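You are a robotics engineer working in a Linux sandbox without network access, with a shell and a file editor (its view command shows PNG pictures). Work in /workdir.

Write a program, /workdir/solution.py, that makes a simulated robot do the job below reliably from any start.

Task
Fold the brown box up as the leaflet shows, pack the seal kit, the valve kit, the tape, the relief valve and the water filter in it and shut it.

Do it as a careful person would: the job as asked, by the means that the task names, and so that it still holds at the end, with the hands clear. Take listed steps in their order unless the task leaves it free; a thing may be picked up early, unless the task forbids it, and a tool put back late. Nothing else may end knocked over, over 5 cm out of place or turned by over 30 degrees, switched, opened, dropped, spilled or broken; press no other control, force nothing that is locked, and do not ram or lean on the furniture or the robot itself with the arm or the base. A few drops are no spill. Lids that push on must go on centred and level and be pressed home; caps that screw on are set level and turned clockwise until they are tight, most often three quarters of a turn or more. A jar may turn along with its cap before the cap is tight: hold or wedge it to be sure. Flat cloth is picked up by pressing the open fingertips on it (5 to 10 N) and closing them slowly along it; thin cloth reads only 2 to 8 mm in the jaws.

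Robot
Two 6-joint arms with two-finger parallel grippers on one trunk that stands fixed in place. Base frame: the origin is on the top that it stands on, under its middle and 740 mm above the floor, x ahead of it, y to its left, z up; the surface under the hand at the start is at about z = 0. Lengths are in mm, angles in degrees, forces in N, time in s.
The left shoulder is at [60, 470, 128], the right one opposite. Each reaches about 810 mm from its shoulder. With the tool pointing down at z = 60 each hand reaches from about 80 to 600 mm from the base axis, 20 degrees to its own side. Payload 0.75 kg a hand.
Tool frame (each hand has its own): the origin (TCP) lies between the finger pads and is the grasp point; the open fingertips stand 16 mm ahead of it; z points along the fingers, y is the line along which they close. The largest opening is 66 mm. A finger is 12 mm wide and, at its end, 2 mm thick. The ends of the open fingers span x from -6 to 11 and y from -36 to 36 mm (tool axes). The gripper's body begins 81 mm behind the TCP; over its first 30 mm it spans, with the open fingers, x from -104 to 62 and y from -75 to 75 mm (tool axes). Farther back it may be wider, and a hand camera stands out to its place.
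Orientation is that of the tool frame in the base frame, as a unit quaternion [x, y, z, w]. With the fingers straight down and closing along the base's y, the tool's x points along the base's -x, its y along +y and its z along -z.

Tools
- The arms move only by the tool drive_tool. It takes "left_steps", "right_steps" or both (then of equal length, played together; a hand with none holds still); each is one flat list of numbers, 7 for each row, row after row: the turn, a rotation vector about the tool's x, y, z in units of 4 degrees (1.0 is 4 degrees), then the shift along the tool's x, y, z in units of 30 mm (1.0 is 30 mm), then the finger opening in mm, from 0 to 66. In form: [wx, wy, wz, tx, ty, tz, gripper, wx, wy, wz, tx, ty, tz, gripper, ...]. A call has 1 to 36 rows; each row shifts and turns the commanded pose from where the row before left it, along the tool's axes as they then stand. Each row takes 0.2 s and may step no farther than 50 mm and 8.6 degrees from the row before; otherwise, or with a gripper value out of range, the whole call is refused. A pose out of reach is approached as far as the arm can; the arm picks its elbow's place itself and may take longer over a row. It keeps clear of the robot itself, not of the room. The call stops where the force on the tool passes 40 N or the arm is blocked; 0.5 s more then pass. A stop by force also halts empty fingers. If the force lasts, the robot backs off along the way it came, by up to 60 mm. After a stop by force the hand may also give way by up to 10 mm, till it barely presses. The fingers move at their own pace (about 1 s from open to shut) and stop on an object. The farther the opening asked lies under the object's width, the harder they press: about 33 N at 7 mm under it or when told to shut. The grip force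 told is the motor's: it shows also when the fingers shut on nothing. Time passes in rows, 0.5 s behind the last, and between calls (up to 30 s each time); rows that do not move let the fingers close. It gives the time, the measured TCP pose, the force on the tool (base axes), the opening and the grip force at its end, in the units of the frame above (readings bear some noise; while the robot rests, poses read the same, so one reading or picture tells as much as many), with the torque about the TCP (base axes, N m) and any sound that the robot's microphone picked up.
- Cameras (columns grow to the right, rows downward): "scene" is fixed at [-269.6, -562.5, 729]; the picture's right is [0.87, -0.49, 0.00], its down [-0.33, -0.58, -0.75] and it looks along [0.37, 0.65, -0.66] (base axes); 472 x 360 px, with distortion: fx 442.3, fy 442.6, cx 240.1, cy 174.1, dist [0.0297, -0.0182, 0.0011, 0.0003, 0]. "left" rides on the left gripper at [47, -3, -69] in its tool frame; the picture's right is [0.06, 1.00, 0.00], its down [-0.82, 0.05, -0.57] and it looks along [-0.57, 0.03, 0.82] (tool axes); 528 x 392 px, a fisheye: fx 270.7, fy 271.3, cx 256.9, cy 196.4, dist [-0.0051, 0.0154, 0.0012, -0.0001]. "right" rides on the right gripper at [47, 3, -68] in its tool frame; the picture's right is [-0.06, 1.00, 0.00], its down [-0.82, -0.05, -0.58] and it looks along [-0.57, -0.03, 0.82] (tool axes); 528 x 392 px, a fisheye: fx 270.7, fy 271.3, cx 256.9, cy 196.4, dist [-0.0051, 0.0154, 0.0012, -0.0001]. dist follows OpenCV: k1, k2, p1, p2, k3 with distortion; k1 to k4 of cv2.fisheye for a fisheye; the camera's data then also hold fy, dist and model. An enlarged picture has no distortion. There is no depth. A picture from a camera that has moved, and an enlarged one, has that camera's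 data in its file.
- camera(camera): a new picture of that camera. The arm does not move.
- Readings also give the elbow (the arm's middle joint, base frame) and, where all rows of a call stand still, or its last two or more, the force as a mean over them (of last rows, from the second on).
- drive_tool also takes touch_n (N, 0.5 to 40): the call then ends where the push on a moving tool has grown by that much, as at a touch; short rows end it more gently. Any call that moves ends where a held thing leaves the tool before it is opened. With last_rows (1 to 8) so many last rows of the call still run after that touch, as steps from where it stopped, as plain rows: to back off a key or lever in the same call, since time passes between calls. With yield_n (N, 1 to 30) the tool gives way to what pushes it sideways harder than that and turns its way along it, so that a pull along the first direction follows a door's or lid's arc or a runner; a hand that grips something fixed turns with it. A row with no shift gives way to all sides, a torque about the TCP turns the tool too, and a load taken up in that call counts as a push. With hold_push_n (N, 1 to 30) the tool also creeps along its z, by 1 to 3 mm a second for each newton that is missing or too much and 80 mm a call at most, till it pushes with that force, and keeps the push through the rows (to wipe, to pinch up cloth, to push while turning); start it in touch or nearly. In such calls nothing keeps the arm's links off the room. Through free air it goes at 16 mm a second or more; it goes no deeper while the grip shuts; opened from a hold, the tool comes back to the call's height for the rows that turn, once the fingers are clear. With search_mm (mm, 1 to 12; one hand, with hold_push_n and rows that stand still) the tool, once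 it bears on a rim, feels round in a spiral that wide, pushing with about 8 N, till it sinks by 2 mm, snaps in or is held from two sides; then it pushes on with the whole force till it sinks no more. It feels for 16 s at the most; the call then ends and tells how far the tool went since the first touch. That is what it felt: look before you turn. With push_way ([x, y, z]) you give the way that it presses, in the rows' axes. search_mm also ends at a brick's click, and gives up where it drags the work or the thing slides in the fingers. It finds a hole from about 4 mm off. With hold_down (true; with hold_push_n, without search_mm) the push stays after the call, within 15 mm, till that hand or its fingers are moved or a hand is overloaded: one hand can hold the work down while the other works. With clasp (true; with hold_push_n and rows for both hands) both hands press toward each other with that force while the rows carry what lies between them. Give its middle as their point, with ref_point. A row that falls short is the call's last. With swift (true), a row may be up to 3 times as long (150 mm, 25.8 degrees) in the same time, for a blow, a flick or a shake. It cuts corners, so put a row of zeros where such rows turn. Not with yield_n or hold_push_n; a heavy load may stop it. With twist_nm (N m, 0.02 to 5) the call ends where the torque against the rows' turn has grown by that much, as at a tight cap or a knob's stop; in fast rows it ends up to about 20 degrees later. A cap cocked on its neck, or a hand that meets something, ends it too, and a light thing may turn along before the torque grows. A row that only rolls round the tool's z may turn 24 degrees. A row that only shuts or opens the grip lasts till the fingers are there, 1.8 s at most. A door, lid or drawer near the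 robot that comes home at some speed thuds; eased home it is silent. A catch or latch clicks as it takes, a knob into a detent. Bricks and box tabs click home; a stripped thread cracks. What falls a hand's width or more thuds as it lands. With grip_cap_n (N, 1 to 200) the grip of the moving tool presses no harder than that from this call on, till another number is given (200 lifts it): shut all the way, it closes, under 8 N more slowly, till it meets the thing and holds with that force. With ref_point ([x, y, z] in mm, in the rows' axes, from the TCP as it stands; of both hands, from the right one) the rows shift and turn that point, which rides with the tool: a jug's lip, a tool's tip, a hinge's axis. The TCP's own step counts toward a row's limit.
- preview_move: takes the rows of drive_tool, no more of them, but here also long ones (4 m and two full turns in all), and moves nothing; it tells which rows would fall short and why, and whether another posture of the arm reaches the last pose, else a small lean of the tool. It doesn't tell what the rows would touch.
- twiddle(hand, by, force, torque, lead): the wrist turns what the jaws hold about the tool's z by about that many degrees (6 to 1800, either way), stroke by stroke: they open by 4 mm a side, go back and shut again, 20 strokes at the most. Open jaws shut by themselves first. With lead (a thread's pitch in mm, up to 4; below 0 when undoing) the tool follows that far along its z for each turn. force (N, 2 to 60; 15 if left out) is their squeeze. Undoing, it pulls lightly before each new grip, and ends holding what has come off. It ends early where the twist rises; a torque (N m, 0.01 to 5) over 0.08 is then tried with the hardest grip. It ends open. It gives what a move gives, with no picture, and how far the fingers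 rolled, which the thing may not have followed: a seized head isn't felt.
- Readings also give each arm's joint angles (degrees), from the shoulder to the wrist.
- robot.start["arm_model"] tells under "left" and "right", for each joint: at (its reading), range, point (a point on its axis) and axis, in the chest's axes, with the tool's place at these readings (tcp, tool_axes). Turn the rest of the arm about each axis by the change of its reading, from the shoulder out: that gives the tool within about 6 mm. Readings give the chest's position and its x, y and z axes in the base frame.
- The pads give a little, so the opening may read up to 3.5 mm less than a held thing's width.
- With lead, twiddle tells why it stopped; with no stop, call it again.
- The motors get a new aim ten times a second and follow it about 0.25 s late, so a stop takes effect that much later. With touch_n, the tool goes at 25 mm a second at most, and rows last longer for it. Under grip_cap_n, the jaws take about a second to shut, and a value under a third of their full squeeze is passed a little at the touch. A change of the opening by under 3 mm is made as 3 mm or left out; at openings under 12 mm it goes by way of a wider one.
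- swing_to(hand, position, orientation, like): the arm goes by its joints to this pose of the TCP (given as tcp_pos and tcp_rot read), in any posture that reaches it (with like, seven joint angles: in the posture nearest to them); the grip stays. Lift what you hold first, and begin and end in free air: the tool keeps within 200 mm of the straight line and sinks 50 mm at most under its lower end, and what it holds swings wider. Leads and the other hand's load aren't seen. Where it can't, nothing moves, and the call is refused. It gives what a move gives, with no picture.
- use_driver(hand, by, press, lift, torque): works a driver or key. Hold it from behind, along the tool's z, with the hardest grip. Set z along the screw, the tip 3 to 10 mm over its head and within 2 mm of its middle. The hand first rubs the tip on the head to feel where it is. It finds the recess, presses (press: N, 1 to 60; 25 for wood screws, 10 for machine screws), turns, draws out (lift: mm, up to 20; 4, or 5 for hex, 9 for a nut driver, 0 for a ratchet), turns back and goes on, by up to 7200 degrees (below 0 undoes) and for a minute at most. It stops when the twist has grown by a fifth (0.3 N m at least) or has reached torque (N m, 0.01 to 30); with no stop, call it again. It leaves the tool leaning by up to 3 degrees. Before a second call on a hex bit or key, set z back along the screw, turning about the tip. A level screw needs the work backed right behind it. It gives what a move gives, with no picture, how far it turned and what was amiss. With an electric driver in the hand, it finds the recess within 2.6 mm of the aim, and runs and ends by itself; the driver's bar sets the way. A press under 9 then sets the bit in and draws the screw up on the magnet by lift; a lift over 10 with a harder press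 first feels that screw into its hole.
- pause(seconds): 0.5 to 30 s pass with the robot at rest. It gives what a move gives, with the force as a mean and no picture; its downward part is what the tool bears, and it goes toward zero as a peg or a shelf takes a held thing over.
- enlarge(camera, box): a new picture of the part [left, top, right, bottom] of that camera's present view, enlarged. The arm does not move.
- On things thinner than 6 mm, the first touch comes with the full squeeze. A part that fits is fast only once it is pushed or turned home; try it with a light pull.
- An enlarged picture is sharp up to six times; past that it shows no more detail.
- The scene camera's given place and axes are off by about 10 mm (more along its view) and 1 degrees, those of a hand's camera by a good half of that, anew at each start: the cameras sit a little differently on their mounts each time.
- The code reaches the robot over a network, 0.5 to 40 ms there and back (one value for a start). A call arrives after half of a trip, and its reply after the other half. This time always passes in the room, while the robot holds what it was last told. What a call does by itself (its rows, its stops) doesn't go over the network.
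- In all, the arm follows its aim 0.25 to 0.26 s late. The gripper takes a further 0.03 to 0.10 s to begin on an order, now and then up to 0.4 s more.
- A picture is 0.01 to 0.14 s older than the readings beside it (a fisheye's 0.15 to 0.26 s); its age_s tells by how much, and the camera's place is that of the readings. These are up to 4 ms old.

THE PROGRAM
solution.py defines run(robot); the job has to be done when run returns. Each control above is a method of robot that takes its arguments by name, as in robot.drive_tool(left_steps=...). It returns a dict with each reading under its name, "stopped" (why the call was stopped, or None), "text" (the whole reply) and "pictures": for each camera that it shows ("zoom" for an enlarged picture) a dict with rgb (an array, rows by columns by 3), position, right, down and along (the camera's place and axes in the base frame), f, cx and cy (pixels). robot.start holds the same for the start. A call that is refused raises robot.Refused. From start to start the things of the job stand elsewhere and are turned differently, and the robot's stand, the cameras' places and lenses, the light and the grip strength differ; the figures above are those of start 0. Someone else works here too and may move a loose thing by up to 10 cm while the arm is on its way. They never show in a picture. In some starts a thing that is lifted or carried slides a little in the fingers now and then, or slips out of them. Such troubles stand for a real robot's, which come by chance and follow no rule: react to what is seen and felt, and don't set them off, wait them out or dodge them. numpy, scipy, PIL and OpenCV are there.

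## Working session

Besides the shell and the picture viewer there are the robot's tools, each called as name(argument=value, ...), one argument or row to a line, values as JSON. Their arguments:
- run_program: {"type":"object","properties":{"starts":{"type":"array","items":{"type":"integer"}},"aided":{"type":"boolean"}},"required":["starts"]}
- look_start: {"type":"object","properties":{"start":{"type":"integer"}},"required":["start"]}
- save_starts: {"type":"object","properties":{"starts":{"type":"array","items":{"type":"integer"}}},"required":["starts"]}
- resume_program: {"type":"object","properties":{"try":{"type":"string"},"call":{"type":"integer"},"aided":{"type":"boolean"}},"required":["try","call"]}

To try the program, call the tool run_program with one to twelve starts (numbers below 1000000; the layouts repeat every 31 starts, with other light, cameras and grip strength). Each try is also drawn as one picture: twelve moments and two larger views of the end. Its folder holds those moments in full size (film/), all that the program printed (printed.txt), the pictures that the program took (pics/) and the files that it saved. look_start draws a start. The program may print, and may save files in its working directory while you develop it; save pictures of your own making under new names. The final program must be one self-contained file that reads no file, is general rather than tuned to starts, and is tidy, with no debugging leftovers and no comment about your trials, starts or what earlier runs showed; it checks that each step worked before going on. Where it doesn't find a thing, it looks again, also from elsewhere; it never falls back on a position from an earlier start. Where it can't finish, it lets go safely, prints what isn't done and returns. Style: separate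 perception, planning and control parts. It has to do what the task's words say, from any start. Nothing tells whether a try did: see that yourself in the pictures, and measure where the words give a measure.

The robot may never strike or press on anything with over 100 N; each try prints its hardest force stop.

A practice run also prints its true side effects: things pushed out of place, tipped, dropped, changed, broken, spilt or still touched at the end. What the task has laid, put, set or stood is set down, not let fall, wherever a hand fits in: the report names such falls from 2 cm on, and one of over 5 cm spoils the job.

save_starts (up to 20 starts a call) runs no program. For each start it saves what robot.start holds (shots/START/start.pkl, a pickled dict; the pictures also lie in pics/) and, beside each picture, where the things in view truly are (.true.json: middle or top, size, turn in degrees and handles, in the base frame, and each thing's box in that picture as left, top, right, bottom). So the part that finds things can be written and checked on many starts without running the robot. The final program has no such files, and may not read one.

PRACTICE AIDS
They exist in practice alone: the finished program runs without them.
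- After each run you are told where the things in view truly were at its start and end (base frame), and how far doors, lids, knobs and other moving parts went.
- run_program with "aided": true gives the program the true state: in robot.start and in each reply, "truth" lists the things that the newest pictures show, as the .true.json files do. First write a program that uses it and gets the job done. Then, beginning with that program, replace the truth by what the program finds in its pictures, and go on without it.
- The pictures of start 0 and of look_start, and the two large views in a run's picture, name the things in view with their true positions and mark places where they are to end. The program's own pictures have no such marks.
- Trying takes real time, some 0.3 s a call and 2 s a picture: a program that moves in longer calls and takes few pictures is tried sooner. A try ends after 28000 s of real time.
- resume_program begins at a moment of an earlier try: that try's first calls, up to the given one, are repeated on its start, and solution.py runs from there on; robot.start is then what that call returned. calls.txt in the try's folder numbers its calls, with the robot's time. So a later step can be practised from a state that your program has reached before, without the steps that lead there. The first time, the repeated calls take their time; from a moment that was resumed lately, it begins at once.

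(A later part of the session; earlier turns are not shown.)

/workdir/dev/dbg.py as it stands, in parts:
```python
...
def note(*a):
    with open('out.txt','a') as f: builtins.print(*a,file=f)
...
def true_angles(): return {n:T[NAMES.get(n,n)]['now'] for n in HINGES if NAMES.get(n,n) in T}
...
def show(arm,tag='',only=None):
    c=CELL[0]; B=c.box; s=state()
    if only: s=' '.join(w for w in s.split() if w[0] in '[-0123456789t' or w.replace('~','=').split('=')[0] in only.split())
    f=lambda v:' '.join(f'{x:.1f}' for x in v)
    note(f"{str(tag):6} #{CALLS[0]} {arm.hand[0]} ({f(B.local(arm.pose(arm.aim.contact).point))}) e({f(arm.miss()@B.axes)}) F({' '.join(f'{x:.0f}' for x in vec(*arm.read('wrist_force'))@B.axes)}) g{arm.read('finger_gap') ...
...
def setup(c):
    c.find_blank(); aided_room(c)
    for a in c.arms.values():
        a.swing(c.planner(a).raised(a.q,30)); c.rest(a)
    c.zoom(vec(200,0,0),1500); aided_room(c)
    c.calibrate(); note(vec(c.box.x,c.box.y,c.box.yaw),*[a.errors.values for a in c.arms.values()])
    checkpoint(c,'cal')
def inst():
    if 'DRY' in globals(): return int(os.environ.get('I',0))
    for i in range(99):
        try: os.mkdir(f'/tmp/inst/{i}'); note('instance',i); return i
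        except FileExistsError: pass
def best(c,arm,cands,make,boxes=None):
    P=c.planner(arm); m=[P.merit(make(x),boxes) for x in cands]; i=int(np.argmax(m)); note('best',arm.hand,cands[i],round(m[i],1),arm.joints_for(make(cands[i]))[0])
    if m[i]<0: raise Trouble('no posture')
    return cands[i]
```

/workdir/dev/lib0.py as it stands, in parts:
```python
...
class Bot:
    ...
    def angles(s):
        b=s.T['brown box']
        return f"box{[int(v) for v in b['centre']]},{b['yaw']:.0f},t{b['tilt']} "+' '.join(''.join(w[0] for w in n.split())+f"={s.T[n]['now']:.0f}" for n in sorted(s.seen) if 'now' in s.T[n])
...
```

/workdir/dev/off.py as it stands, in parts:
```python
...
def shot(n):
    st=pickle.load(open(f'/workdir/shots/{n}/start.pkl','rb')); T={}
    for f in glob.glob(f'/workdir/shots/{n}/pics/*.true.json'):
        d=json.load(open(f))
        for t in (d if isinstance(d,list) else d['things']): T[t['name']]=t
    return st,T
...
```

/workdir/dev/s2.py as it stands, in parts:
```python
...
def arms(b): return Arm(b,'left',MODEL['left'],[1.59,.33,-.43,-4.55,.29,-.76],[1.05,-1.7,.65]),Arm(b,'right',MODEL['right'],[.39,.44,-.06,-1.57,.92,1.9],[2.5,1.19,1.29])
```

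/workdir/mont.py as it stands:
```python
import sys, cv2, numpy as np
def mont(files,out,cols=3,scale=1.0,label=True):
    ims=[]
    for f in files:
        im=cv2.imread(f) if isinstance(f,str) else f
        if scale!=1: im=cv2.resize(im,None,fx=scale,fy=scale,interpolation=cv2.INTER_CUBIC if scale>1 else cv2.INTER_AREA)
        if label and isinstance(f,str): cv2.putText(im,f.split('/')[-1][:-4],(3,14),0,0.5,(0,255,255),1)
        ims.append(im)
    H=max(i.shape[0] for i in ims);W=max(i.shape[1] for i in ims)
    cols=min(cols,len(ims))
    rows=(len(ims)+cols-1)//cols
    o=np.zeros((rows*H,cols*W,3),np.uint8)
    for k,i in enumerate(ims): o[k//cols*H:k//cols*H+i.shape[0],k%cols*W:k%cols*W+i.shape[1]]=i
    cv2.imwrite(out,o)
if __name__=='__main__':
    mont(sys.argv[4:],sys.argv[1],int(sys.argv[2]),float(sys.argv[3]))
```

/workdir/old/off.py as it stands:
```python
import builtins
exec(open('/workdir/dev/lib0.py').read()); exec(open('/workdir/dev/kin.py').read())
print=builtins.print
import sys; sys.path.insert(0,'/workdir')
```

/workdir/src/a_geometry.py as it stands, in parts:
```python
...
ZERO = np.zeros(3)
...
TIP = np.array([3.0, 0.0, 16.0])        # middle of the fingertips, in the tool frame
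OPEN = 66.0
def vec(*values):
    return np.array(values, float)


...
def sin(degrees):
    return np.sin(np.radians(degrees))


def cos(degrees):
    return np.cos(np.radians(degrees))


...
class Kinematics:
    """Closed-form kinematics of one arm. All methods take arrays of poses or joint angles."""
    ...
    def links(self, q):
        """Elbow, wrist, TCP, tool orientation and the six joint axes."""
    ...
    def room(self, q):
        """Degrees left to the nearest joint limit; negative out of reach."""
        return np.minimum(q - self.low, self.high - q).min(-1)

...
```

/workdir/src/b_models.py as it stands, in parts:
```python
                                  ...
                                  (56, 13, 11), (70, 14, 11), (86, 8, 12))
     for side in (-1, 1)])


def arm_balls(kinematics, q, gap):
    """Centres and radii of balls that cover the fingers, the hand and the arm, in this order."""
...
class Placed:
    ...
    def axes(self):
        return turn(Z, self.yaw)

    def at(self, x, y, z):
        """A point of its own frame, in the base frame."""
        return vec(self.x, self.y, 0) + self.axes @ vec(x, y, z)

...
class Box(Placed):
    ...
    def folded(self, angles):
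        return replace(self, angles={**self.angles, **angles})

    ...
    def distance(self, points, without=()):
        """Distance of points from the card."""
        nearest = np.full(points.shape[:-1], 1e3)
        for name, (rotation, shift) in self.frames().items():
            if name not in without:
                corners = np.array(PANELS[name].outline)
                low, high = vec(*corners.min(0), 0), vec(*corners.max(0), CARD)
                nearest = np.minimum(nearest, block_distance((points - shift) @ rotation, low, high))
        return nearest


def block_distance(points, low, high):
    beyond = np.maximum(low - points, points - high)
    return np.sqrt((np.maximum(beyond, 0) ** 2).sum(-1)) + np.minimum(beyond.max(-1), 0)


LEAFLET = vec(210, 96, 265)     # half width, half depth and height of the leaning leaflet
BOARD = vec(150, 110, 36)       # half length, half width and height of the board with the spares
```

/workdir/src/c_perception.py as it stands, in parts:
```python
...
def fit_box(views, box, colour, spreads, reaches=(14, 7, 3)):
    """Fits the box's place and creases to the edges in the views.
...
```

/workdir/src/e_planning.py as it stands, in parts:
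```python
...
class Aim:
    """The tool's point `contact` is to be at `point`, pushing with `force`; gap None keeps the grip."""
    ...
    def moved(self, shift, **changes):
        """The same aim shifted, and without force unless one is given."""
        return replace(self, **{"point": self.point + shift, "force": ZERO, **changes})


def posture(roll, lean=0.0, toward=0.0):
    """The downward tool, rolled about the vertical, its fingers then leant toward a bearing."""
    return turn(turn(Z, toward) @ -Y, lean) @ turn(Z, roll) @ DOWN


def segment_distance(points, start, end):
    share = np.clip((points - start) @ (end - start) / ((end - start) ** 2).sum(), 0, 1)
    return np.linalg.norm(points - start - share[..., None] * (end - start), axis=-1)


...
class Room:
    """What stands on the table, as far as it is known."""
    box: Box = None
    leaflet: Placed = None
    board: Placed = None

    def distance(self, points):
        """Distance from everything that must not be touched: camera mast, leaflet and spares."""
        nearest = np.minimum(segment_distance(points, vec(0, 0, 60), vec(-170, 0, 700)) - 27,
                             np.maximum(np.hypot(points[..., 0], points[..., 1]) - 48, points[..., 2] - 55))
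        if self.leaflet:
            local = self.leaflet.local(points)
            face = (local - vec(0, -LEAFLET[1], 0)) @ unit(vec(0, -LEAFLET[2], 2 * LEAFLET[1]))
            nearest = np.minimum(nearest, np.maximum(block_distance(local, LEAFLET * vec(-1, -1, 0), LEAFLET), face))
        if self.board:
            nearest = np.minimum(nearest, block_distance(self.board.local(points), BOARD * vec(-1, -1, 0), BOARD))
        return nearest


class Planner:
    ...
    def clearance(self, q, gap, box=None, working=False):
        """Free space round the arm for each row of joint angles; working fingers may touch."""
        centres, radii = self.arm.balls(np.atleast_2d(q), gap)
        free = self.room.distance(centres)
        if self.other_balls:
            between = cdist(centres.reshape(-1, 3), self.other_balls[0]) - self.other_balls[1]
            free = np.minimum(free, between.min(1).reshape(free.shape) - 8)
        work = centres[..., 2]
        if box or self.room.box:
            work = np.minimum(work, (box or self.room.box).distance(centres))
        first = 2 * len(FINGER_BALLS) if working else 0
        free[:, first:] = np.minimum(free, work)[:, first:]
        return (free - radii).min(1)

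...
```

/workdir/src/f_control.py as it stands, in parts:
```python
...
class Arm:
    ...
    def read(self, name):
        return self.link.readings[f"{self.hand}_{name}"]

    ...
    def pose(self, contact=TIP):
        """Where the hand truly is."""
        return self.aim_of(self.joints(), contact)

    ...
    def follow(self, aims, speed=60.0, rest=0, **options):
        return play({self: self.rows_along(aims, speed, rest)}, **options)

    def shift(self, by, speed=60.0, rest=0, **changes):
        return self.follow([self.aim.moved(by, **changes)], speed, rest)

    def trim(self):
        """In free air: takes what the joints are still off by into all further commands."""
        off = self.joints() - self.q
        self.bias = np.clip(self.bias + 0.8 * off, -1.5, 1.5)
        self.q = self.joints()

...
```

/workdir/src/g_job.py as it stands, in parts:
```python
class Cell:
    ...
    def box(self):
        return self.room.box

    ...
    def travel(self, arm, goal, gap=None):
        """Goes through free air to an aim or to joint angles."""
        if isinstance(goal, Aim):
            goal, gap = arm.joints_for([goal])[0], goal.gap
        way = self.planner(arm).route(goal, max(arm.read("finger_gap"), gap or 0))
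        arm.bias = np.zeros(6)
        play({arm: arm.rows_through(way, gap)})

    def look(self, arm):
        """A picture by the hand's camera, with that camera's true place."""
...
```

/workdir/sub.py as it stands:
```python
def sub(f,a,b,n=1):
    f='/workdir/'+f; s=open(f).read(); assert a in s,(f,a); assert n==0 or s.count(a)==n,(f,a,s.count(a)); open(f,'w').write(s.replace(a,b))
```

```bash
cd /workdir && cat src/c_perception.py
```

```text
# ======================================================================================
# Perception
# ======================================================================================

class View:
    """A picture with its camera. `axes` holds the picture's right, down and along as columns."""

    def __init__(self, camera, picture):
        self.camera = camera
        self.rgb = cv2.GaussianBlur(np.asarray(picture["rgb"], np.float32), (0, 0), 0.7)
        self.position = np.array(picture["position"], float)
        self.axes = np.array([picture["right"], picture["down"], picture["along"]], float).T
        self.told = self.position, self.axes
        self.focal = vec(picture["f"], picture.get("fy", picture["f"]))
        self.centre = vec(picture["cx"], picture["cy"])
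        self.fisheye = picture.get("model") == "fisheye"
        self.distortion = picture.get("dist", np.zeros(5))
        self.joints = None                          # of the arm that carries the camera, as read
        self.hands = np.empty((0, 3)), np.empty(0)  # balls that may hide things

    def project(self, points, place=None):
        position, axes = place or (self.position, self.axes)
        seen = (points - position) @ axes
        k = self.distortion
        if self.fisheye:
            radius = np.hypot(seen[..., :1], seen[..., 1:2]) + 1e-9
            angle = np.arctan2(radius, seen[..., 2:])
            flat = seen[..., :2] / radius * angle * np.polyval([k[3], k[2], k[1], k[0], 1], angle ** 2)
        else:
            flat = np.clip(seen[..., :2] / np.maximum(seen[..., 2:], 1.0), -1.1, 1.1)
            r2 = (flat ** 2).sum(-1, keepdims=True)
            skew = vec(k[3], k[2])
            flat = flat * (np.polyval([k[4], k[1], k[0], 1], r2) + 2 * (flat @ skew)[..., None]) + r2 * skew
        return flat * self.focal + self.centre

    def covers(self, pixels, margin=0):
        height, width = self.rgb.shape[:2]
        return ((pixels >= margin) & (pixels <= vec(width, height) - 1 - margin)).all(-1)

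    def colours(self, pixels):
        """Colours at a two-dimensional array of pixels."""
        return cv2.remap(self.rgb, pixels.astype(np.float32), None, cv2.INTER_LINEAR)

    def behind_hands(self, points, margin=2.0):
        centres, radii = self.hands
        centres = centres - self.position
        apart = np.linalg.norm(centres, axis=1) > radii + 12
        centres, radii = centres[apart], radii[apart]
        rays = points - self.position
        along = unit(rays) @ centres.T
        aside = (centres ** 2).sum(1) - along ** 2
        nearer = (along > 0) & (along < np.linalg.norm(rays, axis=-1, keepdims=True) + radii)
        return (nearer & (aside < (radii + margin) ** 2)).any(-1)


def chroma(rgb):
    """Redness and warmth: the logarithms of red over green and of green over blue."""
    logs = np.log(np.maximum(rgb, 0) + 6)
    return logs[..., :2] - logs[..., 1:]


class CardColour:
    """Tells brown card from other things; learns the colour cast of each camera."""

    PLAIN = vec(0.15, 0.30)
    SPREAD = vec(0.11, 0.24)

    def __init__(self):
        self.learnt = {}

    def matches(self, view, rgb):
        off = (chroma(rgb) - self.learnt.get(view.camera, self.PLAIN)) / self.SPREAD
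        return (np.abs(off).max(-1) < 1) & (rgb[..., 0] > 42)

    def learn(self, view, box):
        """Takes the colour from where the flat blank lies in the picture."""
        spots = np.array([box.at(x, y, CARD) for x in range(-90, 91, 12) for y in range(-170, 250, 12)])
        pixels = view.project(spots)
        rgb = view.colours(pixels[None])[0][view.covers(pixels)]
        rgb = rgb[(rgb[:, 0] > 70) & (chroma(rgb)[:, 0] > -0.05)]
        if len(rgb) > 40:
            self.learnt[view.camera] = np.median(chroma(rgb), 0)


def table_grid(centre, reach, cell, height):
    steps = np.arange(-reach, reach + 1, cell)
    xs, ys = np.meshgrid(centre[0] + steps, centre[1] + steps)
    return np.dstack([xs, ys, np.full(xs.shape, float(height))])


def search_blank(view, colour, centre, reach, yaws):
    """The rough place of the flat blank, and the share of it that is seen there."""
    cell, half = 4, 92
    pixels = view.project(table_grid(centre, reach + half * cell, cell, CARD))
    rgb = view.colours(pixels)
    card = colour.matches(view, rgb) & (rgb[..., 0] > 70)
    evidence = np.where(card, 1.0, -1.0 * (chroma(rgb)[..., 0] < -0.15)) * view.covers(pixels)
    best = None, -1.0
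    for yaw in yaws:
        shape = np.zeros((2 * half + 1,) * 2, np.uint8)
        for panel in PANELS.values():
            corners = np.array(panel.outline) @ turn(Z, yaw)[:2, :2].T / cell + half
            cv2.fillPoly(shape, [np.round(corners * 16).astype(np.int32)], 1, shift=4)
        pattern = 2.0 * shape - cv2.dilate(shape, np.ones((11, 11)))
        match = cv2.matchTemplate(evidence.astype(np.float32), pattern.astype(np.float32), cv2.TM_CCORR)
        _, score, _, place = cv2.minMaxLoc(match / shape.sum())
        if score > best[1]:
            best = Box(*(centre[:2] + cell * vec(*place) - reach), float(yaw)), score
    return best


class Edges:
    """Sample points along the cut edges of the card, on both of its faces."""

    def __init__(self):
        rows = []
        for index, (name, panel) in enumerate(PANELS.items()):
            for outline in [panel.outline] + (SLOTS if name == "base" else []):
                for start, end in zip(np.array(outline), np.roll(outline, -1, 0)):
                    length = np.linalg.norm(end - start)
                    along = (end - start) / length
                    out = vec(along[1], -along[0])
                    out *= np.sign(outline_distance(outline, (start + end) / 2 + 0.3 * out))
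                    out *= -1 if outline in SLOTS else 1
                    for way in np.linspace(2.5, length - 2.5, int(length / 5)):
                        point = start + way * along
                        if outline in SLOTS or not self.on_card(point + out):
                            rows += [(index, *point, z, *out, 0) for z in (0, CARD)]
        rows = np.array(rows)
        self.panel, self.points, self.out = rows[:, 0].astype(int), rows[:, 1:4], rows[:, 4:]

    @staticmethod
    def on_card(point):
        return any(outline_distance(panel.outline, point) < 0 for panel in PANELS.values())

    def place(self, box, which=slice(None)):
        """The samples in the base frame, and the orientations of their panels."""
        frames = box.frames()
        rotation = np.array([frames[name][0] for name in PANELS])[self.panel[which]]
        shift = np.array([frames[name][1] for name in PANELS])[self.panel[which]]
        return np.einsum("nij,nj->ni", rotation, self.points[which]) + shift, rotation

    def expect(self, view, box):
        """The samples that the view should show, their pixels and the outward normals there."""
        points, rotation = self.place(box)
        face = rotation[:, :, 2] * np.where(self.points[:, 2:] > 0, 1, -1)
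        pixels = view.project(points)
        which = np.flatnonzero(((unit(view.position - points) * face).sum(1) > 0.12) & view.covers(pixels, 6))
        which = which[~view.behind_hands(points[which])]
        which = which[~behind_card(view, box, points[which], self.panel[which])]
        points, pixels = points[which], pixels[which]
        out = np.einsum("nij,nj->ni", rotation[which], self.out[which])
        along = view.project(points + 0.5 * np.cross(out, face[which])) - pixels
        normal = unit(along[:, ::-1] * vec(1, -1))
        normal *= np.sign(((view.project(points + 0.5 * out) - pixels) * normal).sum(1))[:, None]
        return which, pixels, normal

    def find(self, view, box, colour, reach):
        """Like `expect`, but with the pixels where card really ends, up to `reach` pixels away."""
        which, pixels, normal = self.expect(view, box)
        if not len(which):
            return which, pixels, normal
        offsets = np.arange(-reach - 3, reach + 3.01, 0.5)
        rgb = view.colours(pixels[:, None] + offsets[:, None] * normal[:, None])
        red, redness = rgb[..., 0], chroma(rgb)[..., 0]
        fall = red[:, 5:-7] - red[:, 7:-5]
        darker = np.minimum(red[:, 9:-3], red[:, 12:]) < 0.62 * red[:, :-12]
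        ends = colour.matches(view, rgb[:, :-12]) & (darker | (redness[:, :-12] - redness[:, 12:] > 0.13))
        ends &= (fall > 4) & (fall >= np.roll(fall, 1, 1)) & (fall > np.roll(fall, -1, 1))
        ends[:, [0, -1]] = False
        found = np.flatnonzero(ends.any(1))
        best = np.where(ends[found], np.abs(offsets[6:-6]), np.inf).argmin(1)
        before, peak, after = (fall[found, best + k] for k in (-1, 0, 1))
        offset = offsets[6:-6][best] + 0.25 * (before - after) / (before - 2 * peak + after - 1e-6)
        return which[found], pixels[found] + offset[:, None] * normal[found], normal[found]


def behind_card(view, box, points, own_panel):
    hidden = np.zeros(len(points), bool)
    frames = box.frames()
    for index, (name, panel) in enumerate(PANELS.items()):
        rotation, shift = frames[name]
        eye, far = (view.position - shift) @ rotation, (points - shift) @ rotation
        beyond = (far[:, 2] - CARD / 2) * -np.sign(eye[2] - CARD / 2)
        crossing = np.flatnonzero((beyond > 0) & (own_panel != index))
        share = (CARD / 2 - eye[2]) / (far[crossing, 2:] - eye[2])
        hidden[crossing] |= outline_distance(panel.outline, eye + share * (far[crossing] - eye)) < 1.0
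    return hidden


EDGES = Edges()


def robust_fit(misses, guess, mean, spread, scale):
    """Gauss-Newton fit with Cauchy weights and a normal prior; gives values and their spreads."""
    values = np.array(guess, float)
    for _ in range(2):
        miss = misses(values)
        slope = np.array([(misses(values + 0.01 * e) - miss) / 0.01 for e in np.eye(len(values))]).T
        step = np.zeros(len(values))
        for _ in range(6):
            weight = 1 / (scale ** 2 + (miss + slope @ step) ** 2) / 4
            normal = slope.T * weight @ slope + np.diag(spread ** -2.0)
            step = np.linalg.solve(normal, (mean - values) / spread ** 2 - slope.T @ (weight * miss))
        values += step
    return values, np.sqrt(np.diag(np.linalg.inv(normal)))


def edge_misses(view, box, found, place=None):
    which, pixels, normal = found
    return ((view.project(EDGES.place(box, which)[0], place) - pixels) * normal).sum(1)


def align_view(view, box, colour):
    """Moves the view's camera until the flat blank lies as pictured; gives the edges that agree."""
    colour.learn(view, box)
    rough, _ = search_blank(view, colour, vec(box.x, box.y), 72, box.yaw + np.arange(-8, 9, 2))
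    rotation = turn(Z, box.yaw - rough.yaw)
    view.position = box.at(0, 0, 0) + rotation @ (view.position - rough.at(0, 0, 0))
    view.axes = rotation @ view.axes
    position, axes, change = view.position, view.axes, np.zeros(6)

    def place(values):
        return position + values[:3], from_rotvec(values[3:]) @ axes

    for reach in (20, 12, 6, 3):
        found = EDGES.find(view, box, colour, reach)
        change, _ = robust_fit(lambda values: edge_misses(view, box, found, place(values)),
                               change, np.zeros(6), vec(20, 20, 20, 4, 4, 4), reach / 6)
        view.position, view.axes = place(change)
    agree = np.abs(edge_misses(view, box, found)) < 1.0
    return tuple(part[agree] for part in found)


def fit_box(views, box, colour, spreads, reaches=(14, 7, 3)):
    """Fits the box's place and creases to the edges in the views.

    `spreads` says how far "x", "y", "yaw" and any crease may be off; the same is given back.
    """
    names = list(spreads)
    mean = np.array([box.angles[name] if name in HINGES else getattr(box, name) for name in names])

    def shaped(values):
        given = dict(zip(names, values))
        place = {name: given.pop(name) for name in ("x", "y", "yaw") if name in given}
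        return replace(box, **place).folded(given)

    def misses(values):
        return np.concatenate([edge_misses(view, shaped(values), f) for view, f in zip(views, found)])

    values = mean
    for reach in reaches:
        found = [EDGES.find(view, shaped(values), colour, reach) for view in views]
        values, left = robust_fit(misses, values, mean, np.array(list(spreads.values())), reach / 5)
    return shaped(values), dict(zip(names, left))


@dataclass(frozen=True)
class ArmErrors:
    """How an arm truly differs from its readings: joints, base, camera place and camera turn."""
    values: np.ndarray = field(default_factory=lambda: np.zeros(15))
    SPREAD = vec(1, 1, 1, 2.5, 2.5, 2.5, 4, 4, 4, 2.5, 2.5, 2.5, 0.4, 0.4, 0.4)

    @property
    def joints(self):
        return self.values[:6]

    @property
    def base(self):
        return self.values[6:9]

    def camera_place(self, kinematics, view):
        (told_tcp, tcp), (told_tool, tool) = kinematics.forward([view.joints, view.joints + self.joints])
        position, axes = view.told
        return (tcp + self.base + tool @ ((position - told_tcp) @ told_tool + self.values[9:12]),
                tool @ from_rotvec(self.values[12:]) @ told_tool.T @ axes)


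def fit_arm_errors(kinematics, sightings, errors, box):
    """Fits both arms' errors and the flat blank's place to (view, edges) pairs of the hands."""
    hands = list(errors)

    def unpack(values):
        fitted = {hand: ArmErrors(values[3 + 15 * k:18 + 15 * k]) for k, hand in enumerate(hands)}
        return fitted, Box(*values[:3])

    def misses(values):
        fitted, placed = unpack(values)
        points = EDGES.place(placed)[0]
        places = [fitted[view.camera].camera_place(kinematics[view.camera], view) for view, _ in sightings]
        return np.concatenate([((view.project(points[which], place) - pixels) * normal).sum(1)
                               for (view, (which, pixels, normal)), place in zip(sightings, places)])

    mean = np.r_[box.x, box.y, box.yaw, np.zeros(15 * len(hands))]
    spread = np.r_[30, 30, 5, np.tile(ArmErrors.SPREAD, len(hands))]
    values = np.r_[mean[:3], np.concatenate([errors[hand].values for hand in hands])]
    for scale in (5.0, 0.7):
        values, _ = robust_fit(misses, values, mean, spread, scale)
    return (*unpack(values), np.median(np.abs(misses(values))))
```

```bash
cd /workdir && cat dev/dbg.py dev/e.py; cat mk.sh log.sh last.sh; cat dry.py; ls runs | tail -8
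```

```text
import pickle,time,os,traceback,builtins
np.set_printoptions(precision=1,suppress=True,linewidth=200)
T={}; LOG=[]; CALLS=[0]; CELL=[None]; PICS=[]; SEEN=[]
def note(*a):
    with open('out.txt','a') as f: builtins.print(*a,file=f)
def _truth(r):
    if 'truth' in r: SEEN[:]=[t['name'].replace('brown box ','') for t in r['truth']]
    for t in r.get('truth',[]): T[t['name'].replace('brown box ','')]=t
_call=Link.call
def _dcall(self,name,**k):
    r=_call(self,name,**k); CALLS[0]+=1; _truth(r); c=CELL[0]
    if 'left_tcp_pos' in r:
        extra=[l for l in r['text'].split('\n') if l and not l.startswith(('time','left_','right_','chest','left joints','right joints','stops so far'))]
        if extra: note('  !',[e[:230] for e in extra])
        if c and name=='drive_tool': LOG.append({h:(a.read_joints(),a.kinematics.inverse(*a.commanded,a.q),a.lead.copy(),a.aim.force,a.kinematics.weight_levers(a.q),len(k.get(h+'_steps',[]))//7,a.read('wrist_force')) for h,a in c.arms.items()})
    return r
Link.call=_dcall
def _wrapview(f):
    def g(self,*a,**k):
        v=f(self,*a,**k); d=dict(v.__dict__); d['rgb']=np.round(v.rgb).astype(np.uint8); b=self.room.box
        PICS.append((d,(b.x,b.y,b.yaw,dict(b.angles)),dict(T),list(SEEN),CALLS[0])); return v
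    return g
Cell.look=_wrapview(Cell.look); Cell.zoom=_wrapview(Cell.zoom)
NAMES={'front':'front wall','rim':'wall top','inner':'inner wall','back':'back wall','flap':'lid flap','left wing':'left lid wing','right wing':'right lid wing'}
def true_angles(): return {n:T[NAMES.get(n,n)]['now'] for n in HINGES if NAMES.get(n,n) in T}
def true_box():
    b=T['brown box']; return Box(*b['centre'][:2],b['yaw']).folded(true_angles())
def short(n): return ''.join(w[0] for w in n.split()) if ' ' in n else n
def state():
    if 'brown box' not in T: return ''
    b=T['brown box']
    return f"[{b['centre'][0]:.0f} {b['centre'][1]:.0f} {b['yaw']:.0f}"+(f" t{b['tilt']}" if b.get('tilt') else '')+"] "+' '.join(f"{short(n)}{'=' if NAMES.get(n,n) in SEEN else '~'}{a:.0f}" for n,a in true_angles().items() if abs(a)>.5)
def show(arm,tag='',only=None):
    c=CELL[0]; B=c.box; s=state()
    if only: s=' '.join(w for w in s.split() if w[0] in '[-0123456789t' or w.replace('~','=').split('=')[0] in only.split())
    f=lambda v:' '.join(f'{x:.1f}' for x in v)
    note(f"{str(tag):6} #{CALLS[0]} {arm.hand[0]} ({f(B.local(arm.pose(arm.aim.contact).point))}) e({f(arm.miss()@B.axes)}) F({' '.join(f'{x:.0f}' for x in vec(*arm.read('wrist_force'))@B.axes)}) g{arm.read('finger_gap'):.0f}",s)
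def key(r): return '_'.join(f'{v:.0f}' for v in r['left_tcp_pos']+r['right_tcp_pos'])
def _plain(o):
    if type(o).__module__==Box.__module__: return {'__c':type(o).__name__,'d':{k:_plain(v) for k,v in o.__dict__.items() if k not in('link','front','back')}}
    if isinstance(o,dict): return {k:_plain(v) for k,v in o.items()}
    if isinstance(o,list): return [_plain(v) for v in o]
    return o
def _live(o):
    if isinstance(o,dict) and '__c' in o:
        x=object.__new__(globals()[o['__c']]); x.__dict__.update({k:_live(v) for k,v in o['d'].items()}); return x
    if isinstance(o,dict): return {k:_live(v) for k,v in o.items()}
    if isinstance(o,list): return [_live(v) for v in o]
    return o
def checkpoint(c,name):
    r=c.link.call('pause',seconds=0.5); note('CHECKPOINT',name,'call',CALLS[0],'t',r['time'],state())
    os.makedirs('/tmp/ck',exist_ok=True)
    pickle.dump((name,CALLS[0],_plain(c),c.front.hand,dict(T),np.r_[r['left_tcp_pos'],r['right_tcp_pos'],r['time']]),open(f"/tmp/ck/{r['time']:.1f}_{key(r)}.pkl",'wb'))
def restore(robot):
    import glob
    r=robot.start; k=np.r_[r['time'],r['left_tcp_pos'],r['right_tcp_pos']]
    f=min(glob.glob('/tmp/ck/*.pkl'),key=lambda f:np.abs(np.array([float(x) for x in f[8:-4].split('_')])-k).sum()-1e-6*os.path.getmtime(f))
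    name,CALLS[0],p,fh,t,_=pickle.load(open(f,'rb')); T.update(t); c=_live(p); c.link=Link(robot)
    for a in c.arms.values(): a.link=c.link
    c.front=c.arms[fh]; c.back=c.other(c.front); note('RESUMED',name,f,k); return c,name
def aided_room(c):
    for n,a in(('box leaflet','leaflet'),('spares board','board')):
        if n in T: setattr(c.room,a,Placed(*T[n]['centre'][:2],T[n]['yaw']))
    if c.room.leaflet is None and abs(wrap(c.box.yaw))<90: c.room.leaflet=Placed(385,85,-90)
def run(robot):
    t=time.time(); _truth(robot.start)
    try:
        if 'arm_model' in robot.start: c,name=Cell(robot),None
        else: c,name=restore(robot)
        CELL[0]=c; exp(c,name)
    except Exception: note(traceback.format_exc()[-900:])
    finally:
        pickle.dump((LOG,PICS),open('log.pkl','wb')); note('real',round(time.time()-t),'cpu',round(time.process_time()),state())
def setup(c):
    c.find_blank(); aided_room(c)
    for a in c.arms.values():
        a.swing(c.planner(a).raised(a.q,30)); c.rest(a)
    c.zoom(vec(200,0,0),1500); aided_room(c)
    c.calibrate(); note(vec(c.box.x,c.box.y,c.box.yaw),*[a.errors.values for a in c.arms.values()])
    checkpoint(c,'cal')
def inst():
    if 'DRY' in globals(): return int(os.environ.get('I',0))
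    for i in range(99):
        try: os.mkdir(f'/tmp/inst/{i}'); note('instance',i); return i
        except FileExistsError: pass
def best(c,arm,cands,make,boxes=None):
    P=c.planner(arm); m=[P.merit(make(x),boxes) for x in cands]; i=int(np.argmax(m)); note('best',arm.hand,cands[i],round(m[i],1),arm.joints_for(make(cands[i]))[0])
    if m[i]<0: raise Trouble('no posture')
    return cands[i]
def exp(c,at):
    I=inst()
    if at is None: setup(c)
    F,K=c.front,c.back; B=c.box
    mk=lambda x:[Aim(B.at(x[3],0,7),posture(B.yaw+x[0],x[1],B.yaw+x[0]),OPEN)]
    a=mk(best(c,F,[(r,l,0,x) for r in(60,75,90,105) for l in(25,35,45) for x in (-25,)],mk))[0]
    c.travel(F,a.moved(30*Z)); F.trim(); F.follow([a.moved(5*Z)]); F.follow([a,a.moved(ZERO,force=-22*Z)],15); show(F,'hold')
    gap,th,roll=[(66,4,90),(66,12,90),(0,8,90),(0,30,90),(66,22,90),(0,12,0)][I]
    def mk(r):
        R=posture(B.yaw+r,th,B.yaw+180); ct=TIP+Y*gap/2*np.sign(R[:,1]@B.axes[:,0]) if roll else TIP-4.75*X*np.sign(R[:,0]@B.axes[:,0])
        return [Aim(B.at(166,30,0),R,gap,contact=ct)]
    a=mk(best(c,K,[roll,roll+180],mk))[0]; note('==',gap,th,roll)
    c.travel(K,a.moved(30*Z)); K.trim(); K.follow([a.moved(8*Z)]); K.trim(); v=c.look(K)
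    for f in (1.5,3,5,8):
        v=c.look(K); B,sd=fit_box([v],c.box,c.colour,dict(x=5,y=5,yaw=2)); c.room.box=B
        W=lambda x,z,fx=0,fz=0: replace(a,point=B.at(x,30,z),force=B.axes@vec(fx,0,fz))
        K.follow([W(164,5),W(163,0,0,-3)],15); show(K,'down')
        z=K.pose(a.contact).point[2]
        K.follow([W(160,z,-f,-1)],5,1); show(K,f'push{f}')
        for dz in (2,4): K.follow([W(160,z+dz,-f)],5); show(K,dz)
        K.follow([W(168,8)],30)
cd /workdir; cat src/*.py dev/dbg.py dev/e.py > solution.py; rm -rf /tmp/inst; mkdir -m 777 /tmp/inst
#!/bin/bash
# prints out.txt of every start of the newest run (or run $1)
cd /workdir; n=${1:-$(ls runs | tail -1 | cut -d_ -f1)}; date +%H:%M
for d in runs/${n}_*; do echo "### $d"; grep -v -E "${X:-^calib}" $d/out.txt | grep -E "${G:-.}" | cut -c1-${W:-170} | tail -${N:-60}; done
#!/bin/bash
# usage: last.sh cols scale  -> prints log of the newest run and makes view/a.png
d=$(ls -d /workdir/runs/* | tail -1); echo $d $(date +%H:%M); cut -c1-${W:-220} $(find $d -name out.txt) | tail -${N:-60}
f=$(ls $d/pics/*.png | grep -v /000_ | tail -${P:-12}); [ -n "$f" ] && python3 /workdir/mont.py /workdir/view/a.png ${1:-3} ${2:-1} $f
import sys,os
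exec(open('/workdir/dev/off.py').read())
exec(compile(open('/workdir/solution.py').read(),'/workdir/solution.py','exec'))
os.makedirs('/tmp/dry',exist_ok=True); os.chdir('/tmp/dry')
class R:
    class Refused(Exception): pass
    def __init__(s,st):
        s.start=st; s.r=dict(st); s.K={h:Kinematics(st['arm_model'][h],vec(*st['chest position'])) for h in('left','right')}; s.c={}
    def put(s,h,p,Rm,q=None):
        K=s.K[h]; s.c[h]=p,Rm; q=K.inverse(p,Rm,np.array(q or s.r[h+'_joint angles'])[K.REAL_JOINTS]*K.signs); q=q+Arm.SAG*(K.weight_levers(q)@Arm.WEIGHTS); p,Rm=K.forward(q)
        s.r[h+'_tcp_pos']=list(p); s.r[h+'_tcp_rot']=list(Rotation.from_matrix(Rm).as_quat()); s.r[h+'_joint angles']=list(np.insert(q*K.signs,2,0))
    def out(s,t=0): s.r['time']+=t+.5; return dict(s.r,text='',stopped=None)
    def drive_tool(s,**k):
        n=0
        for h in('left','right'):
            for i,w in enumerate(np.reshape(k.get(h+'_steps',[]),(-1,7))):
                assert np.linalg.norm(w[:3])*4<8.6 and np.linalg.norm(w[3:6])*30<50
                p,Rm=s.c[h]; s.put(h,p+Rm@w[3:6]*30,Rm@from_rotvec(w[:3]*4)); s.r[h+'_finger_gap']=w[6]; n=i+1
        return s.out(n*.2)
    def swing_to(s,hand,position,orientation,like=None):
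        s.put(hand,np.array(position),Rotation.from_quat(orientation).as_matrix(),like); return s.out(1)
    def pause(s,**k): return s.out()
    def camera(s,camera): return {'pictures':s.start['pictures']}
    def enlarge(s,**k): return {'pictures':{'zoom':s.start['pictures']['scene']}}
def _cal(c): c.room.box=true_box()
Cell.calibrate=_cal
checkpoint=lambda c,n: note('CHECKPOINT',n,round(c.link.readings['time']))
Cell.measure=lambda c,*a,**k: None
DRY=True
for n in sys.argv[1:]:
    st,tr=shot(n); st['truth']=list(tr.values()); T.clear(); open('out.txt','w'); run(R(st))
    print('==',n,''.join(l[:200] for l in open('out.txt') if ' #' not in l or os.environ.get('V'))[-int(os.environ.get('L',1500)):])
020_start2
021_start2
022_start13
022_start26
022_start29
022_start4
022_start6
022_start8
```

```bash
cd /workdir && for d in runs/022_*; do echo $d; grep -E "!|calib" $d/out.txt | cut -c1-260; tail -2 $d/calls.txt | cut -c1-200; done; ls runs/022_start4 runs/022_start4/film
```

```text
runs/022_start13
calib left 66 0.1
  ! ["left hand out of reach, approached as far as the arm can: row 28 (row 28: the arm would meet the robot's body; short by 4.0 mm and 6.0 degrees)"]
    c.calibrate(); note(vec(c.box.x,c.box.y,c.box.yaw),*[a.errors.values for a in c.arms.values()])
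  File "solution.py", line 984, in calibrate
8 20.6 s camera
9 26.9 s drive_tool
runs/022_start26
  ! ["left hand out of reach, approached as far as the arm can: row 35 (row 35: the arm would meet the robot's body; short by 7.0 mm and 2.0 degrees)"]
    c.calibrate(); note(vec(c.box.x,c.box.y,c.box.yaw),*[a.errors.values for a in c.arms.values()])
  File "solution.py", line 984, in calibrate
5 11.2 s enlarge
6 18.9 s drive_tool
runs/022_start29
calib left 162 0.11
  ! ["left hand out of reach, approached as far as the arm can: row 10 (row 10: the arm would meet the robot's body; short by 6.0 mm and 3.0 degrees)"]
    c.calibrate(); note(vec(c.box.x,c.box.y,c.box.yaw),*[a.errors.values for a in c.arms.values()])
  File "solution.py", line 984, in calibrate
10 28.7 s drive_tool
11 31.2 s drive_tool
runs/022_start4
  ! ["left hand out of reach, approached as far as the arm can: row 32 (row 32: the arm would meet the robot's body; short by 6.0 mm and 2.0 degrees)"]
    c.calibrate(); note(vec(c.box.x,c.box.y,c.box.yaw),*[a.errors.values for a in c.arms.values()])
  File "solution.py", line 984, in calibrate
5 11.6 s enlarge
6 18.8 s drive_tool
runs/022_start6
  ! ["left hand out of reach, approached as far as the arm can: row 35 (row 35: the arm would meet the robot's body; short by 5.0 mm and 1.0 degrees)"]
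    c.calibrate(); note(vec(c.box.x,c.box.y,c.box.yaw),*[a.errors.values for a in c.arms.values()])
  File "solution.py", line 984, in calibrate
5 13.8 s enlarge
6 21.5 s drive_tool
runs/022_start8
  ! ["left hand out of reach, approached as far as the arm can: row 28 (row 28: the arm would meet the robot's body; short by 5.0 mm and 8.0 degrees)"]
    c.calibrate(); note(vec(c.box.x,c.box.y,c.box.yaw),*[a.errors.values for a in c.arms.values()])
  File "solution.py", line 984, in calibrate
5 12.1 s enlarge
6 18.5 s drive_tool
runs/022_start4:
calls.txt
film
film.png
log.pkl
out.txt
pics
printed.txt
solution.py

runs/022_start4/film:
00_0s.png
01_0s.png
02_6s.png
03_6s.png
04_6s.png
05_12s.png
06_12s.png
07_19s.png
08_19s.png
09_19s.png
10_19s.png
11_19s.png
```

```bash
cd /workdir && cat > /tmp/a.py <<'E'
exec(open('/workdir/dev/off.py').read())
import pickle,glob
for d in sorted(glob.glob('runs/022_*')):
    LOG,PICS=pickle.load(open(d+'/log.pkl','rb'))
    n=d.split('start')[1]; st,tr=shot(n)
    K=Kinematics(st['arm_model']['left'],vec(*st['chest position']))
    for L in LOG[-2:]:
        q=L['left'][0]; e,w,t,R,_=K.links(q); c,r=arm_balls(K,q,66)
        print(n,q,L['left'][1],'tcp',t,'clear',(Room().distance(c)-r).min().round(1))
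E
python3 /tmp/a.py; cat dev/off.py
```

```text
13 [   1.9  -18.3  146.7  -41.8   74.4 -155.2] [   2.1  -18.2  146.5  -42.2   74.5 -155.5] tcp [214.9 346.8  99.8] clear 327.2
13 [ -81.6  -39.8  149.9  -12.6   83.3 -104.1] [-162.8  -61.1  153.1   19.8   91.7  -54.7] tcp [ 30.5 373.7 104. ] clear 244.5
26 [-61.6 -38.3 112.7  -0.1  87.7   0.4] [-61.9 -38.6 112.4  -0.1  87.4   0.3] tcp [160.  284.1 290.5] clear 240.1
26 [-142.2  -63.4  161.7   26.1   58.3 -138.1] [-152.5  -66.4  167.1   29.8   55.1 -155.1] tcp [ -2.5 326.9 106.4] clear 241.1
29 [  -3.5  -21.4  134.   -28.3   79.6 -155. ] [  29.9  -47.6  166.8  -48.6   70.6 -151.7] tcp [243.5 365.3 140.2] clear 352.6
29 [  17.3  -37.6  154.7  -40.9   73.8 -152.8] [  29.9  -47.6  166.8  -48.6   70.6 -151.7] tcp [206.8 384.4 111. ] clear 345.7
4 [-62.6 -38.1 112.5   0.2  87.6   0. ] [-62.6 -38.6 112.4  -0.1  87.4   0.3] tcp [158.5 281.7 291.8] clear 237.5
4 [-140.3  -46.8  153.7   27.8   75.  -126.1] [-159.2  -48.9  163.6   34.7   71.7 -156.7] tcp [ 33.6 331.1 111.4] clear 240.1
6 [-56.2 -37.9 112.3   0.2  87.7   0. ] [-56.2 -38.6 112.4   0.2  87.4   0.4] tcp [179.1 293.  292. ] clear 251.3
6 [-142.2  -66.3  160.2   27.9   67.9 -140.9] [-156.1  -71.1  167.9   32.6   64.3 -163.9] tcp [ 24.1 332.7 114.4] clear 246.5
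8 [-62.7 -38.1 112.5  -0.1  87.7   0.5] [-63.1 -38.6 112.4  -0.1  87.4   0.4] tcp [156.9 281.5 291.7] clear 236.8
8 [  -7.2  -44.5  156.3  -40.2   68.6 -128.7] [   4.6  -46.3  166.   -49.1   64.2 -158.3] tcp [169.6 335.1 113.5] clear 288.1
import sys,glob,pickle,json,time
sys.path.insert(0,'/workdir')
from mont import mont
for _f in sorted(glob.glob('/workdir/src/*.py')): exec(compile(open(_f).read(),_f,'exec'))
np.set_printoptions(precision=1,suppress=True,linewidth=200)
def shot(n):
    st=pickle.load(open(f'/workdir/shots/{n}/start.pkl','rb')); T={}
    for f in glob.glob(f'/workdir/shots/{n}/pics/*.true.json'):
        d=json.load(open(f))
        for t in (d if isinstance(d,list) else d['things']): T[t['name']]=t
    return st,T
def bgr(v,s=1): return cv2.resize(np.clip(v.rgb[...,::-1],0,255).astype(np.uint8),None,fx=s,fy=s,interpolation=cv2.INTER_CUBIC)
def dots(im,px,c=(0,0,255),s=1,r=1):
    for u in np.reshape(px,(-1,2)):
        if np.abs(u).max()<3000: cv2.circle(im,(int(round((u[0]+.5)*s-.5)),int(round((u[1]+.5)*s-.5))),r,c,-1)
    return im
```

```bash
cd /workdir && cat > /tmp/a.py <<'E'
exec(open('/workdir/dev/off.py').read())
for d in sorted(glob.glob('runs/022_*')):
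    LOG,PICS=pickle.load(open(d+'/log.pkl','rb'))
    n=d.split('start')[1]; st,tr=shot(n)
    K=Kinematics(st['arm_model']['left'],vec(*st['chest position']))
    q=LOG[-1]['left'][0]; c,r=arm_balls(K,q,66); c,r=c[:-12],r[:-12]
    dd=segment_distance(c,K.shoulder*vec(1,1,0),K.shoulder)-r; i=dd.argmin()
    print(n,K.shoulder,dd.min().round(1),i,c[i]-K.shoulder*vec(1,1,0))
E
python3 /tmp/a.py
```

```text
13 [ 60.  470.  128.2] 56.7 10 [-27.4 -56.5 153.5]
26 [ 60.  470.1 127.9] 44.0 36 [-41.8 -44.4 153.2]
29 [ 60.  470.1 128.1] 59.0 39 [ 54.4 -31.  187.1]
4 [ 60.1 470.  128.1] 61.5 36 [-30.1 -54.4 183.8]
6 [ 59.9 470.  128.2] 37.4 36 [-29.  -37.7 163.7]
8 [ 59.9 469.9 128.1] 39.3 39 [ 50.  -27.7 161.6]
```

View /workdir/runs/022_start4/film/11_19s.png

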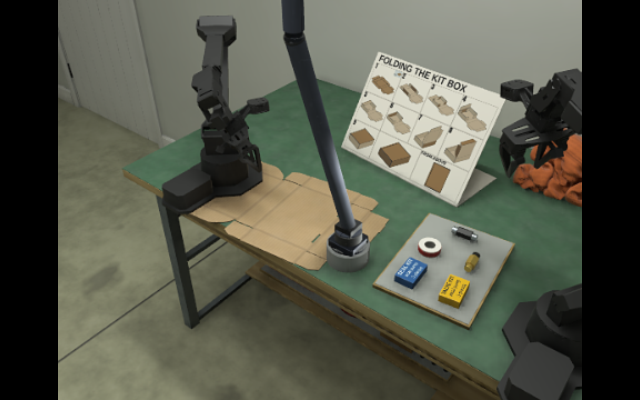

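```bash
cd /workdir && python3 - <<'E'
from sub import sub
sub('src/e_planning.py','''    box: Box = None
    leaflet: Placed = None
    board: Placed = None
''','''    shoulders: list
    box: Box = None
    leaflet: Placed = None
    board: Placed = None
''')
sub('src/e_planning.py','''        return nearest


class Planner''','''        return nearest

    def plinth_distance(self, points):
        """Distance from the arms' own turrets and base plates."""
        nearest = np.full(points.shape[:-1], 1e3)
        for shoulder in self.shoulders:
            local = points - shoulder * vec(1, 1, 0)
            nearest = np.minimum.reduce([
                nearest, segment_distance(local, ZERO, shoulder * Z) - 66,
                np.maximum(np.hypot(local[..., 0], local[..., 1]) - 108, local[..., 2] - 20),
                block_distance(local, vec(-200, -55, 0), vec(0, 55, 65))])
        return nearest


class Planner''')
sub('src/e_planning.py','''        free = self.room.distance(centres)
''','''        free = self.room.distance(centres)
        free[:, :-LINK_BALLS] = np.minimum(free, self.room.plinth_distance(centres))[:, :-LINK_BALLS]
''')
sub('src/b_models.py','''     for side in (-1, 1)])

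''','''     for side in (-1, 1)])
LINK_BALLS = 12

''')
E
cat > dev/e.py <<'E'
def exp(c,at):
    I=inst()
    if at is None: setup(c)
    F,K=c.front,c.back; B=c.box
    mk=lambda x:[Aim(B.at(x[3],0,7),posture(B.yaw+x[0],x[1],B.yaw+x[0]),OPEN)]
    a=mk(best(c,F,[(r,l,0,x) for r in(60,75,90,105) for l in(25,35,45) for x in (-25,)],mk))[0]
    c.travel(F,a.moved(30*Z)); F.trim(); F.follow([a.moved(5*Z)]); F.follow([a,a.moved(ZERO,force=-22*Z)],15); show(F,'hold')
    gap,th,roll=[(66,4,90),(66,-8,90),(0,8,90),(0,16,90),(66,22,90),(0,8,0)][I]
    def mk(r):
        R=posture(B.yaw+r,th,B.yaw+180); ct=TIP+Y*gap/2*np.sign(R[:,1]@B.axes[:,0]) if roll else TIP-4.75*X*np.sign(R[:,0]@B.axes[:,0])
        return [Aim(B.at(166,30,0),R,gap,contact=ct)]
    if th<0: gap,th=66,35
    a=mk(best(c,K,[roll,roll+180],mk))[0]; note('==',gap,th,roll)
    c.travel(K,a.moved(30*Z)); K.trim(); K.follow([a.moved(8*Z)]); K.trim()
    for f,top in ((4,8),(4,14),(4,22),(4,35),(3,50)):
        v=c.look(K); c.room.box=c.box.folded(true_angles()); B,sd=fit_box([v],c.box,c.colour,dict(x=5,y=5,yaw=2)); c.room.box=B
        W=lambda x,z,fx=0,fz=0: replace(a,point=B.at(x,30,z),force=B.axes@vec(fx,0,fz))
        K.follow([W(166,5),W(164,0,0,-3)],15); show(K,'down')
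        z=K.pose(a.contact).point[2]; a0=B.angles['right side']
        A=lambda al: W(106.5+53.5*cos(al),z+53*(sin(al)-sin(a0)),-f*cos(al)-2*sin(al),-f*sin(al)+min(3,(al-a0)/5)*cos(al))
        K.follow([A(a0)],5,1); show(K,f'push{f}')
        for part in np.split(np.linspace(a0,top,7)[1:],2): K.follow([A(al) for al in part],8); show(K,round(part[-1]))
        K.shift(B.axes@vec(12,0,0),30); K.follow([W(170,8)],30)
    show(K,'end')
E
./mk.sh; for i in 0 1 2 3 4 5; do I=$i L=300 python3 dry.py 4; done; ./mk.sh
```

```text
== 4 ' in robot.start: c,name=Cell(robot),None
                                          ~~~~^^^^^^^
  File "/workdir/solution.py", line 929, in __init__
    self.room = Room()
                ~~~~^^
TypeError: Room.__init__() missing 1 required positional argument: 'shoulders'

real 0 cpu 1 [56 180 6] 

== 4 ' in robot.start: c,name=Cell(robot),None
                                          ~~~~^^^^^^^
  File "/workdir/solution.py", line 929, in __init__
    self.room = Room()
                ~~~~^^
TypeError: Room.__init__() missing 1 required positional argument: 'shoulders'

real 0 cpu 1 [56 180 6] 

== 4 ' in robot.start: c,name=Cell(robot),None
                                          ~~~~^^^^^^^
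  File "/workdir/solution.py", line 929, in __init__
    self.room = Room()
                ~~~~^^
TypeError: Room.__init__() missing 1 required positional argument: 'shoulders'

real 0 cpu 1 [56 180 6] 

== 4 ' in robot.start: c,name=Cell(robot),None
                                          ~~~~^^^^^^^
  File "/workdir/solution.py", line 929, in __init__
    self.room = Room()
                ~~~~^^
TypeError: Room.__init__() missing 1 required positional argument: 'shoulders'

real 0 cpu 1 [56 180 6] 

== 4 ' in robot.start: c,name=Cell(robot),None
                                          ~~~~^^^^^^^
  File "/workdir/solution.py", line 929, in __init__
    self.room = Room()
                ~~~~^^
TypeError: Room.__init__() missing 1 required positional argument: 'shoulders'

real 0 cpu 1 [56 180 6] 

== 4 ' in robot.start: c,name=Cell(robot),None
                                          ~~~~^^^^^^^
  File "/workdir/solution.py", line 929, in __init__
    self.room = Room()
                ~~~~^^
TypeError: Room.__init__() missing 1 required positional argument: 'shoulders'

real 0 cpu 1 [56 180 6] 
```

```bash
cd /workdir && python3 - <<'E'
from sub import sub
sub('src/g_job.py','self.room = Room()','self.room = Room([arm.kinematics.shoulder for arm in self.arms.values()])')
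E
./mk.sh; for i in 0 3 5; do I=$i L=260 python3 dry.py 4; done; I=1 L=200 python3 dry.py 6 8 26 29 13; ./mk.sh
```

```text
== 4 0. 0. 0. 0. 0. 0. 0. 0. 0. 0. 0. 0.] [0. 0. 0. 0. 0. 0. 0. 0. 0. 0. 0. 0. 0. 0. 0.]
CHECKPOINT cal 12
best right (90, 35, 0, -25) 20.0 [91.8 43.9 69.1  4.6 32.1 -7.3]
best left 270 20.0 [-60.5   1.8 132.2  -5.   47.7  26.9]
== 66 4 90
real 1 cpu 2 [56 180 6] 

== 4  0. 0. 0. 0. 0. 0. 0. 0. 0. 0.] [0. 0. 0. 0. 0. 0. 0. 0. 0. 0. 0. 0. 0. 0. 0.]
CHECKPOINT cal 12
best right (90, 35, 0, -25) 20.0 [91.8 43.9 69.1  4.6 32.1 -7.3]
best left 90 19.8 [ -47.2    8.5  125.6  -15.3   56.6 -133.5]
== 0 16 90
real 1 cpu 2 [56 180 6] 

== 4  0. 0. 0. 0. 0. 0. 0. 0. 0. 0. 0. 0. 0.] [0. 0. 0. 0. 0. 0. 0. 0. 0. 0. 0. 0. 0. 0. 0.]
CHECKPOINT cal 12
best right (90, 35, 0, -25) 20.0 [91.8 43.9 69.1  4.6 32.1 -7.3]
best left 0 19.9 [-50.7   6.2 127.5  -8.6  51.  -51. ]
== 0 8 0
real 1 cpu 2 [56 180 6] 

== 6  0. 0. 0. 0. 0.]
CHECKPOINT cal 15
best right (90, 35, 0, -25) 19.9 [91.  46.8 63.6 -8.  35.1 13.1]
best left 90 19.8 [ -43.6   22.9  105.3  -20.2   81.7 -118.3]
== 66 35 90
real 1 cpu 2 [90 188 -7] 

== 8 0. 0. 0.]
CHECKPOINT cal 13
best right (105, 25, 0, -25) 19.9 [ 90.4  43.2  66.7   8.   46.  -17.9]
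best left 90 19.7 [ -48.3   21.2  108.2  -25.6   77.3 -125.6]
== 66 35 90
real 1 cpu 3 [60 146 -1] 

== 26 0. 0. 0. 0. 0.]
CHECKPOINT cal 12
best right (105, 25, 0, -25) 20.0 [90.6 47.5 58.5  3.  49.1 -6.9]
best left 90 19.8 [ -48.9   24.4  102.6  -21.8   81.8 -121.1]
== 66 35 90
real 1 cpu 4 [70 164 -9] 

== 29  0. 0. 0. 0. 0.]
CHECKPOINT cal 12
best right (90, 35, 0, -25) 20.0 [90.7 44.2 68.5 -2.9 32.3  4.6]
best left 90 19.8 [ -43.    20.7  109.2  -22.5   78.9 -120.9]
== 66 35 90
real 1 cpu 5 [83 179 -2] 

== 13 . 0. 0. 0. 0. 0.]
CHECKPOINT cal 13
best right (90, 25, 0, -25) 20.0 [92.4 46.5 60.6  3.2 48.1 -7.3]
best left 90 19.7 [ -43.7   13.2  121.5  -28.4   71.1 -126.1]
== 66 35 90
real 1 cpu 6 [50 166 8] 
```

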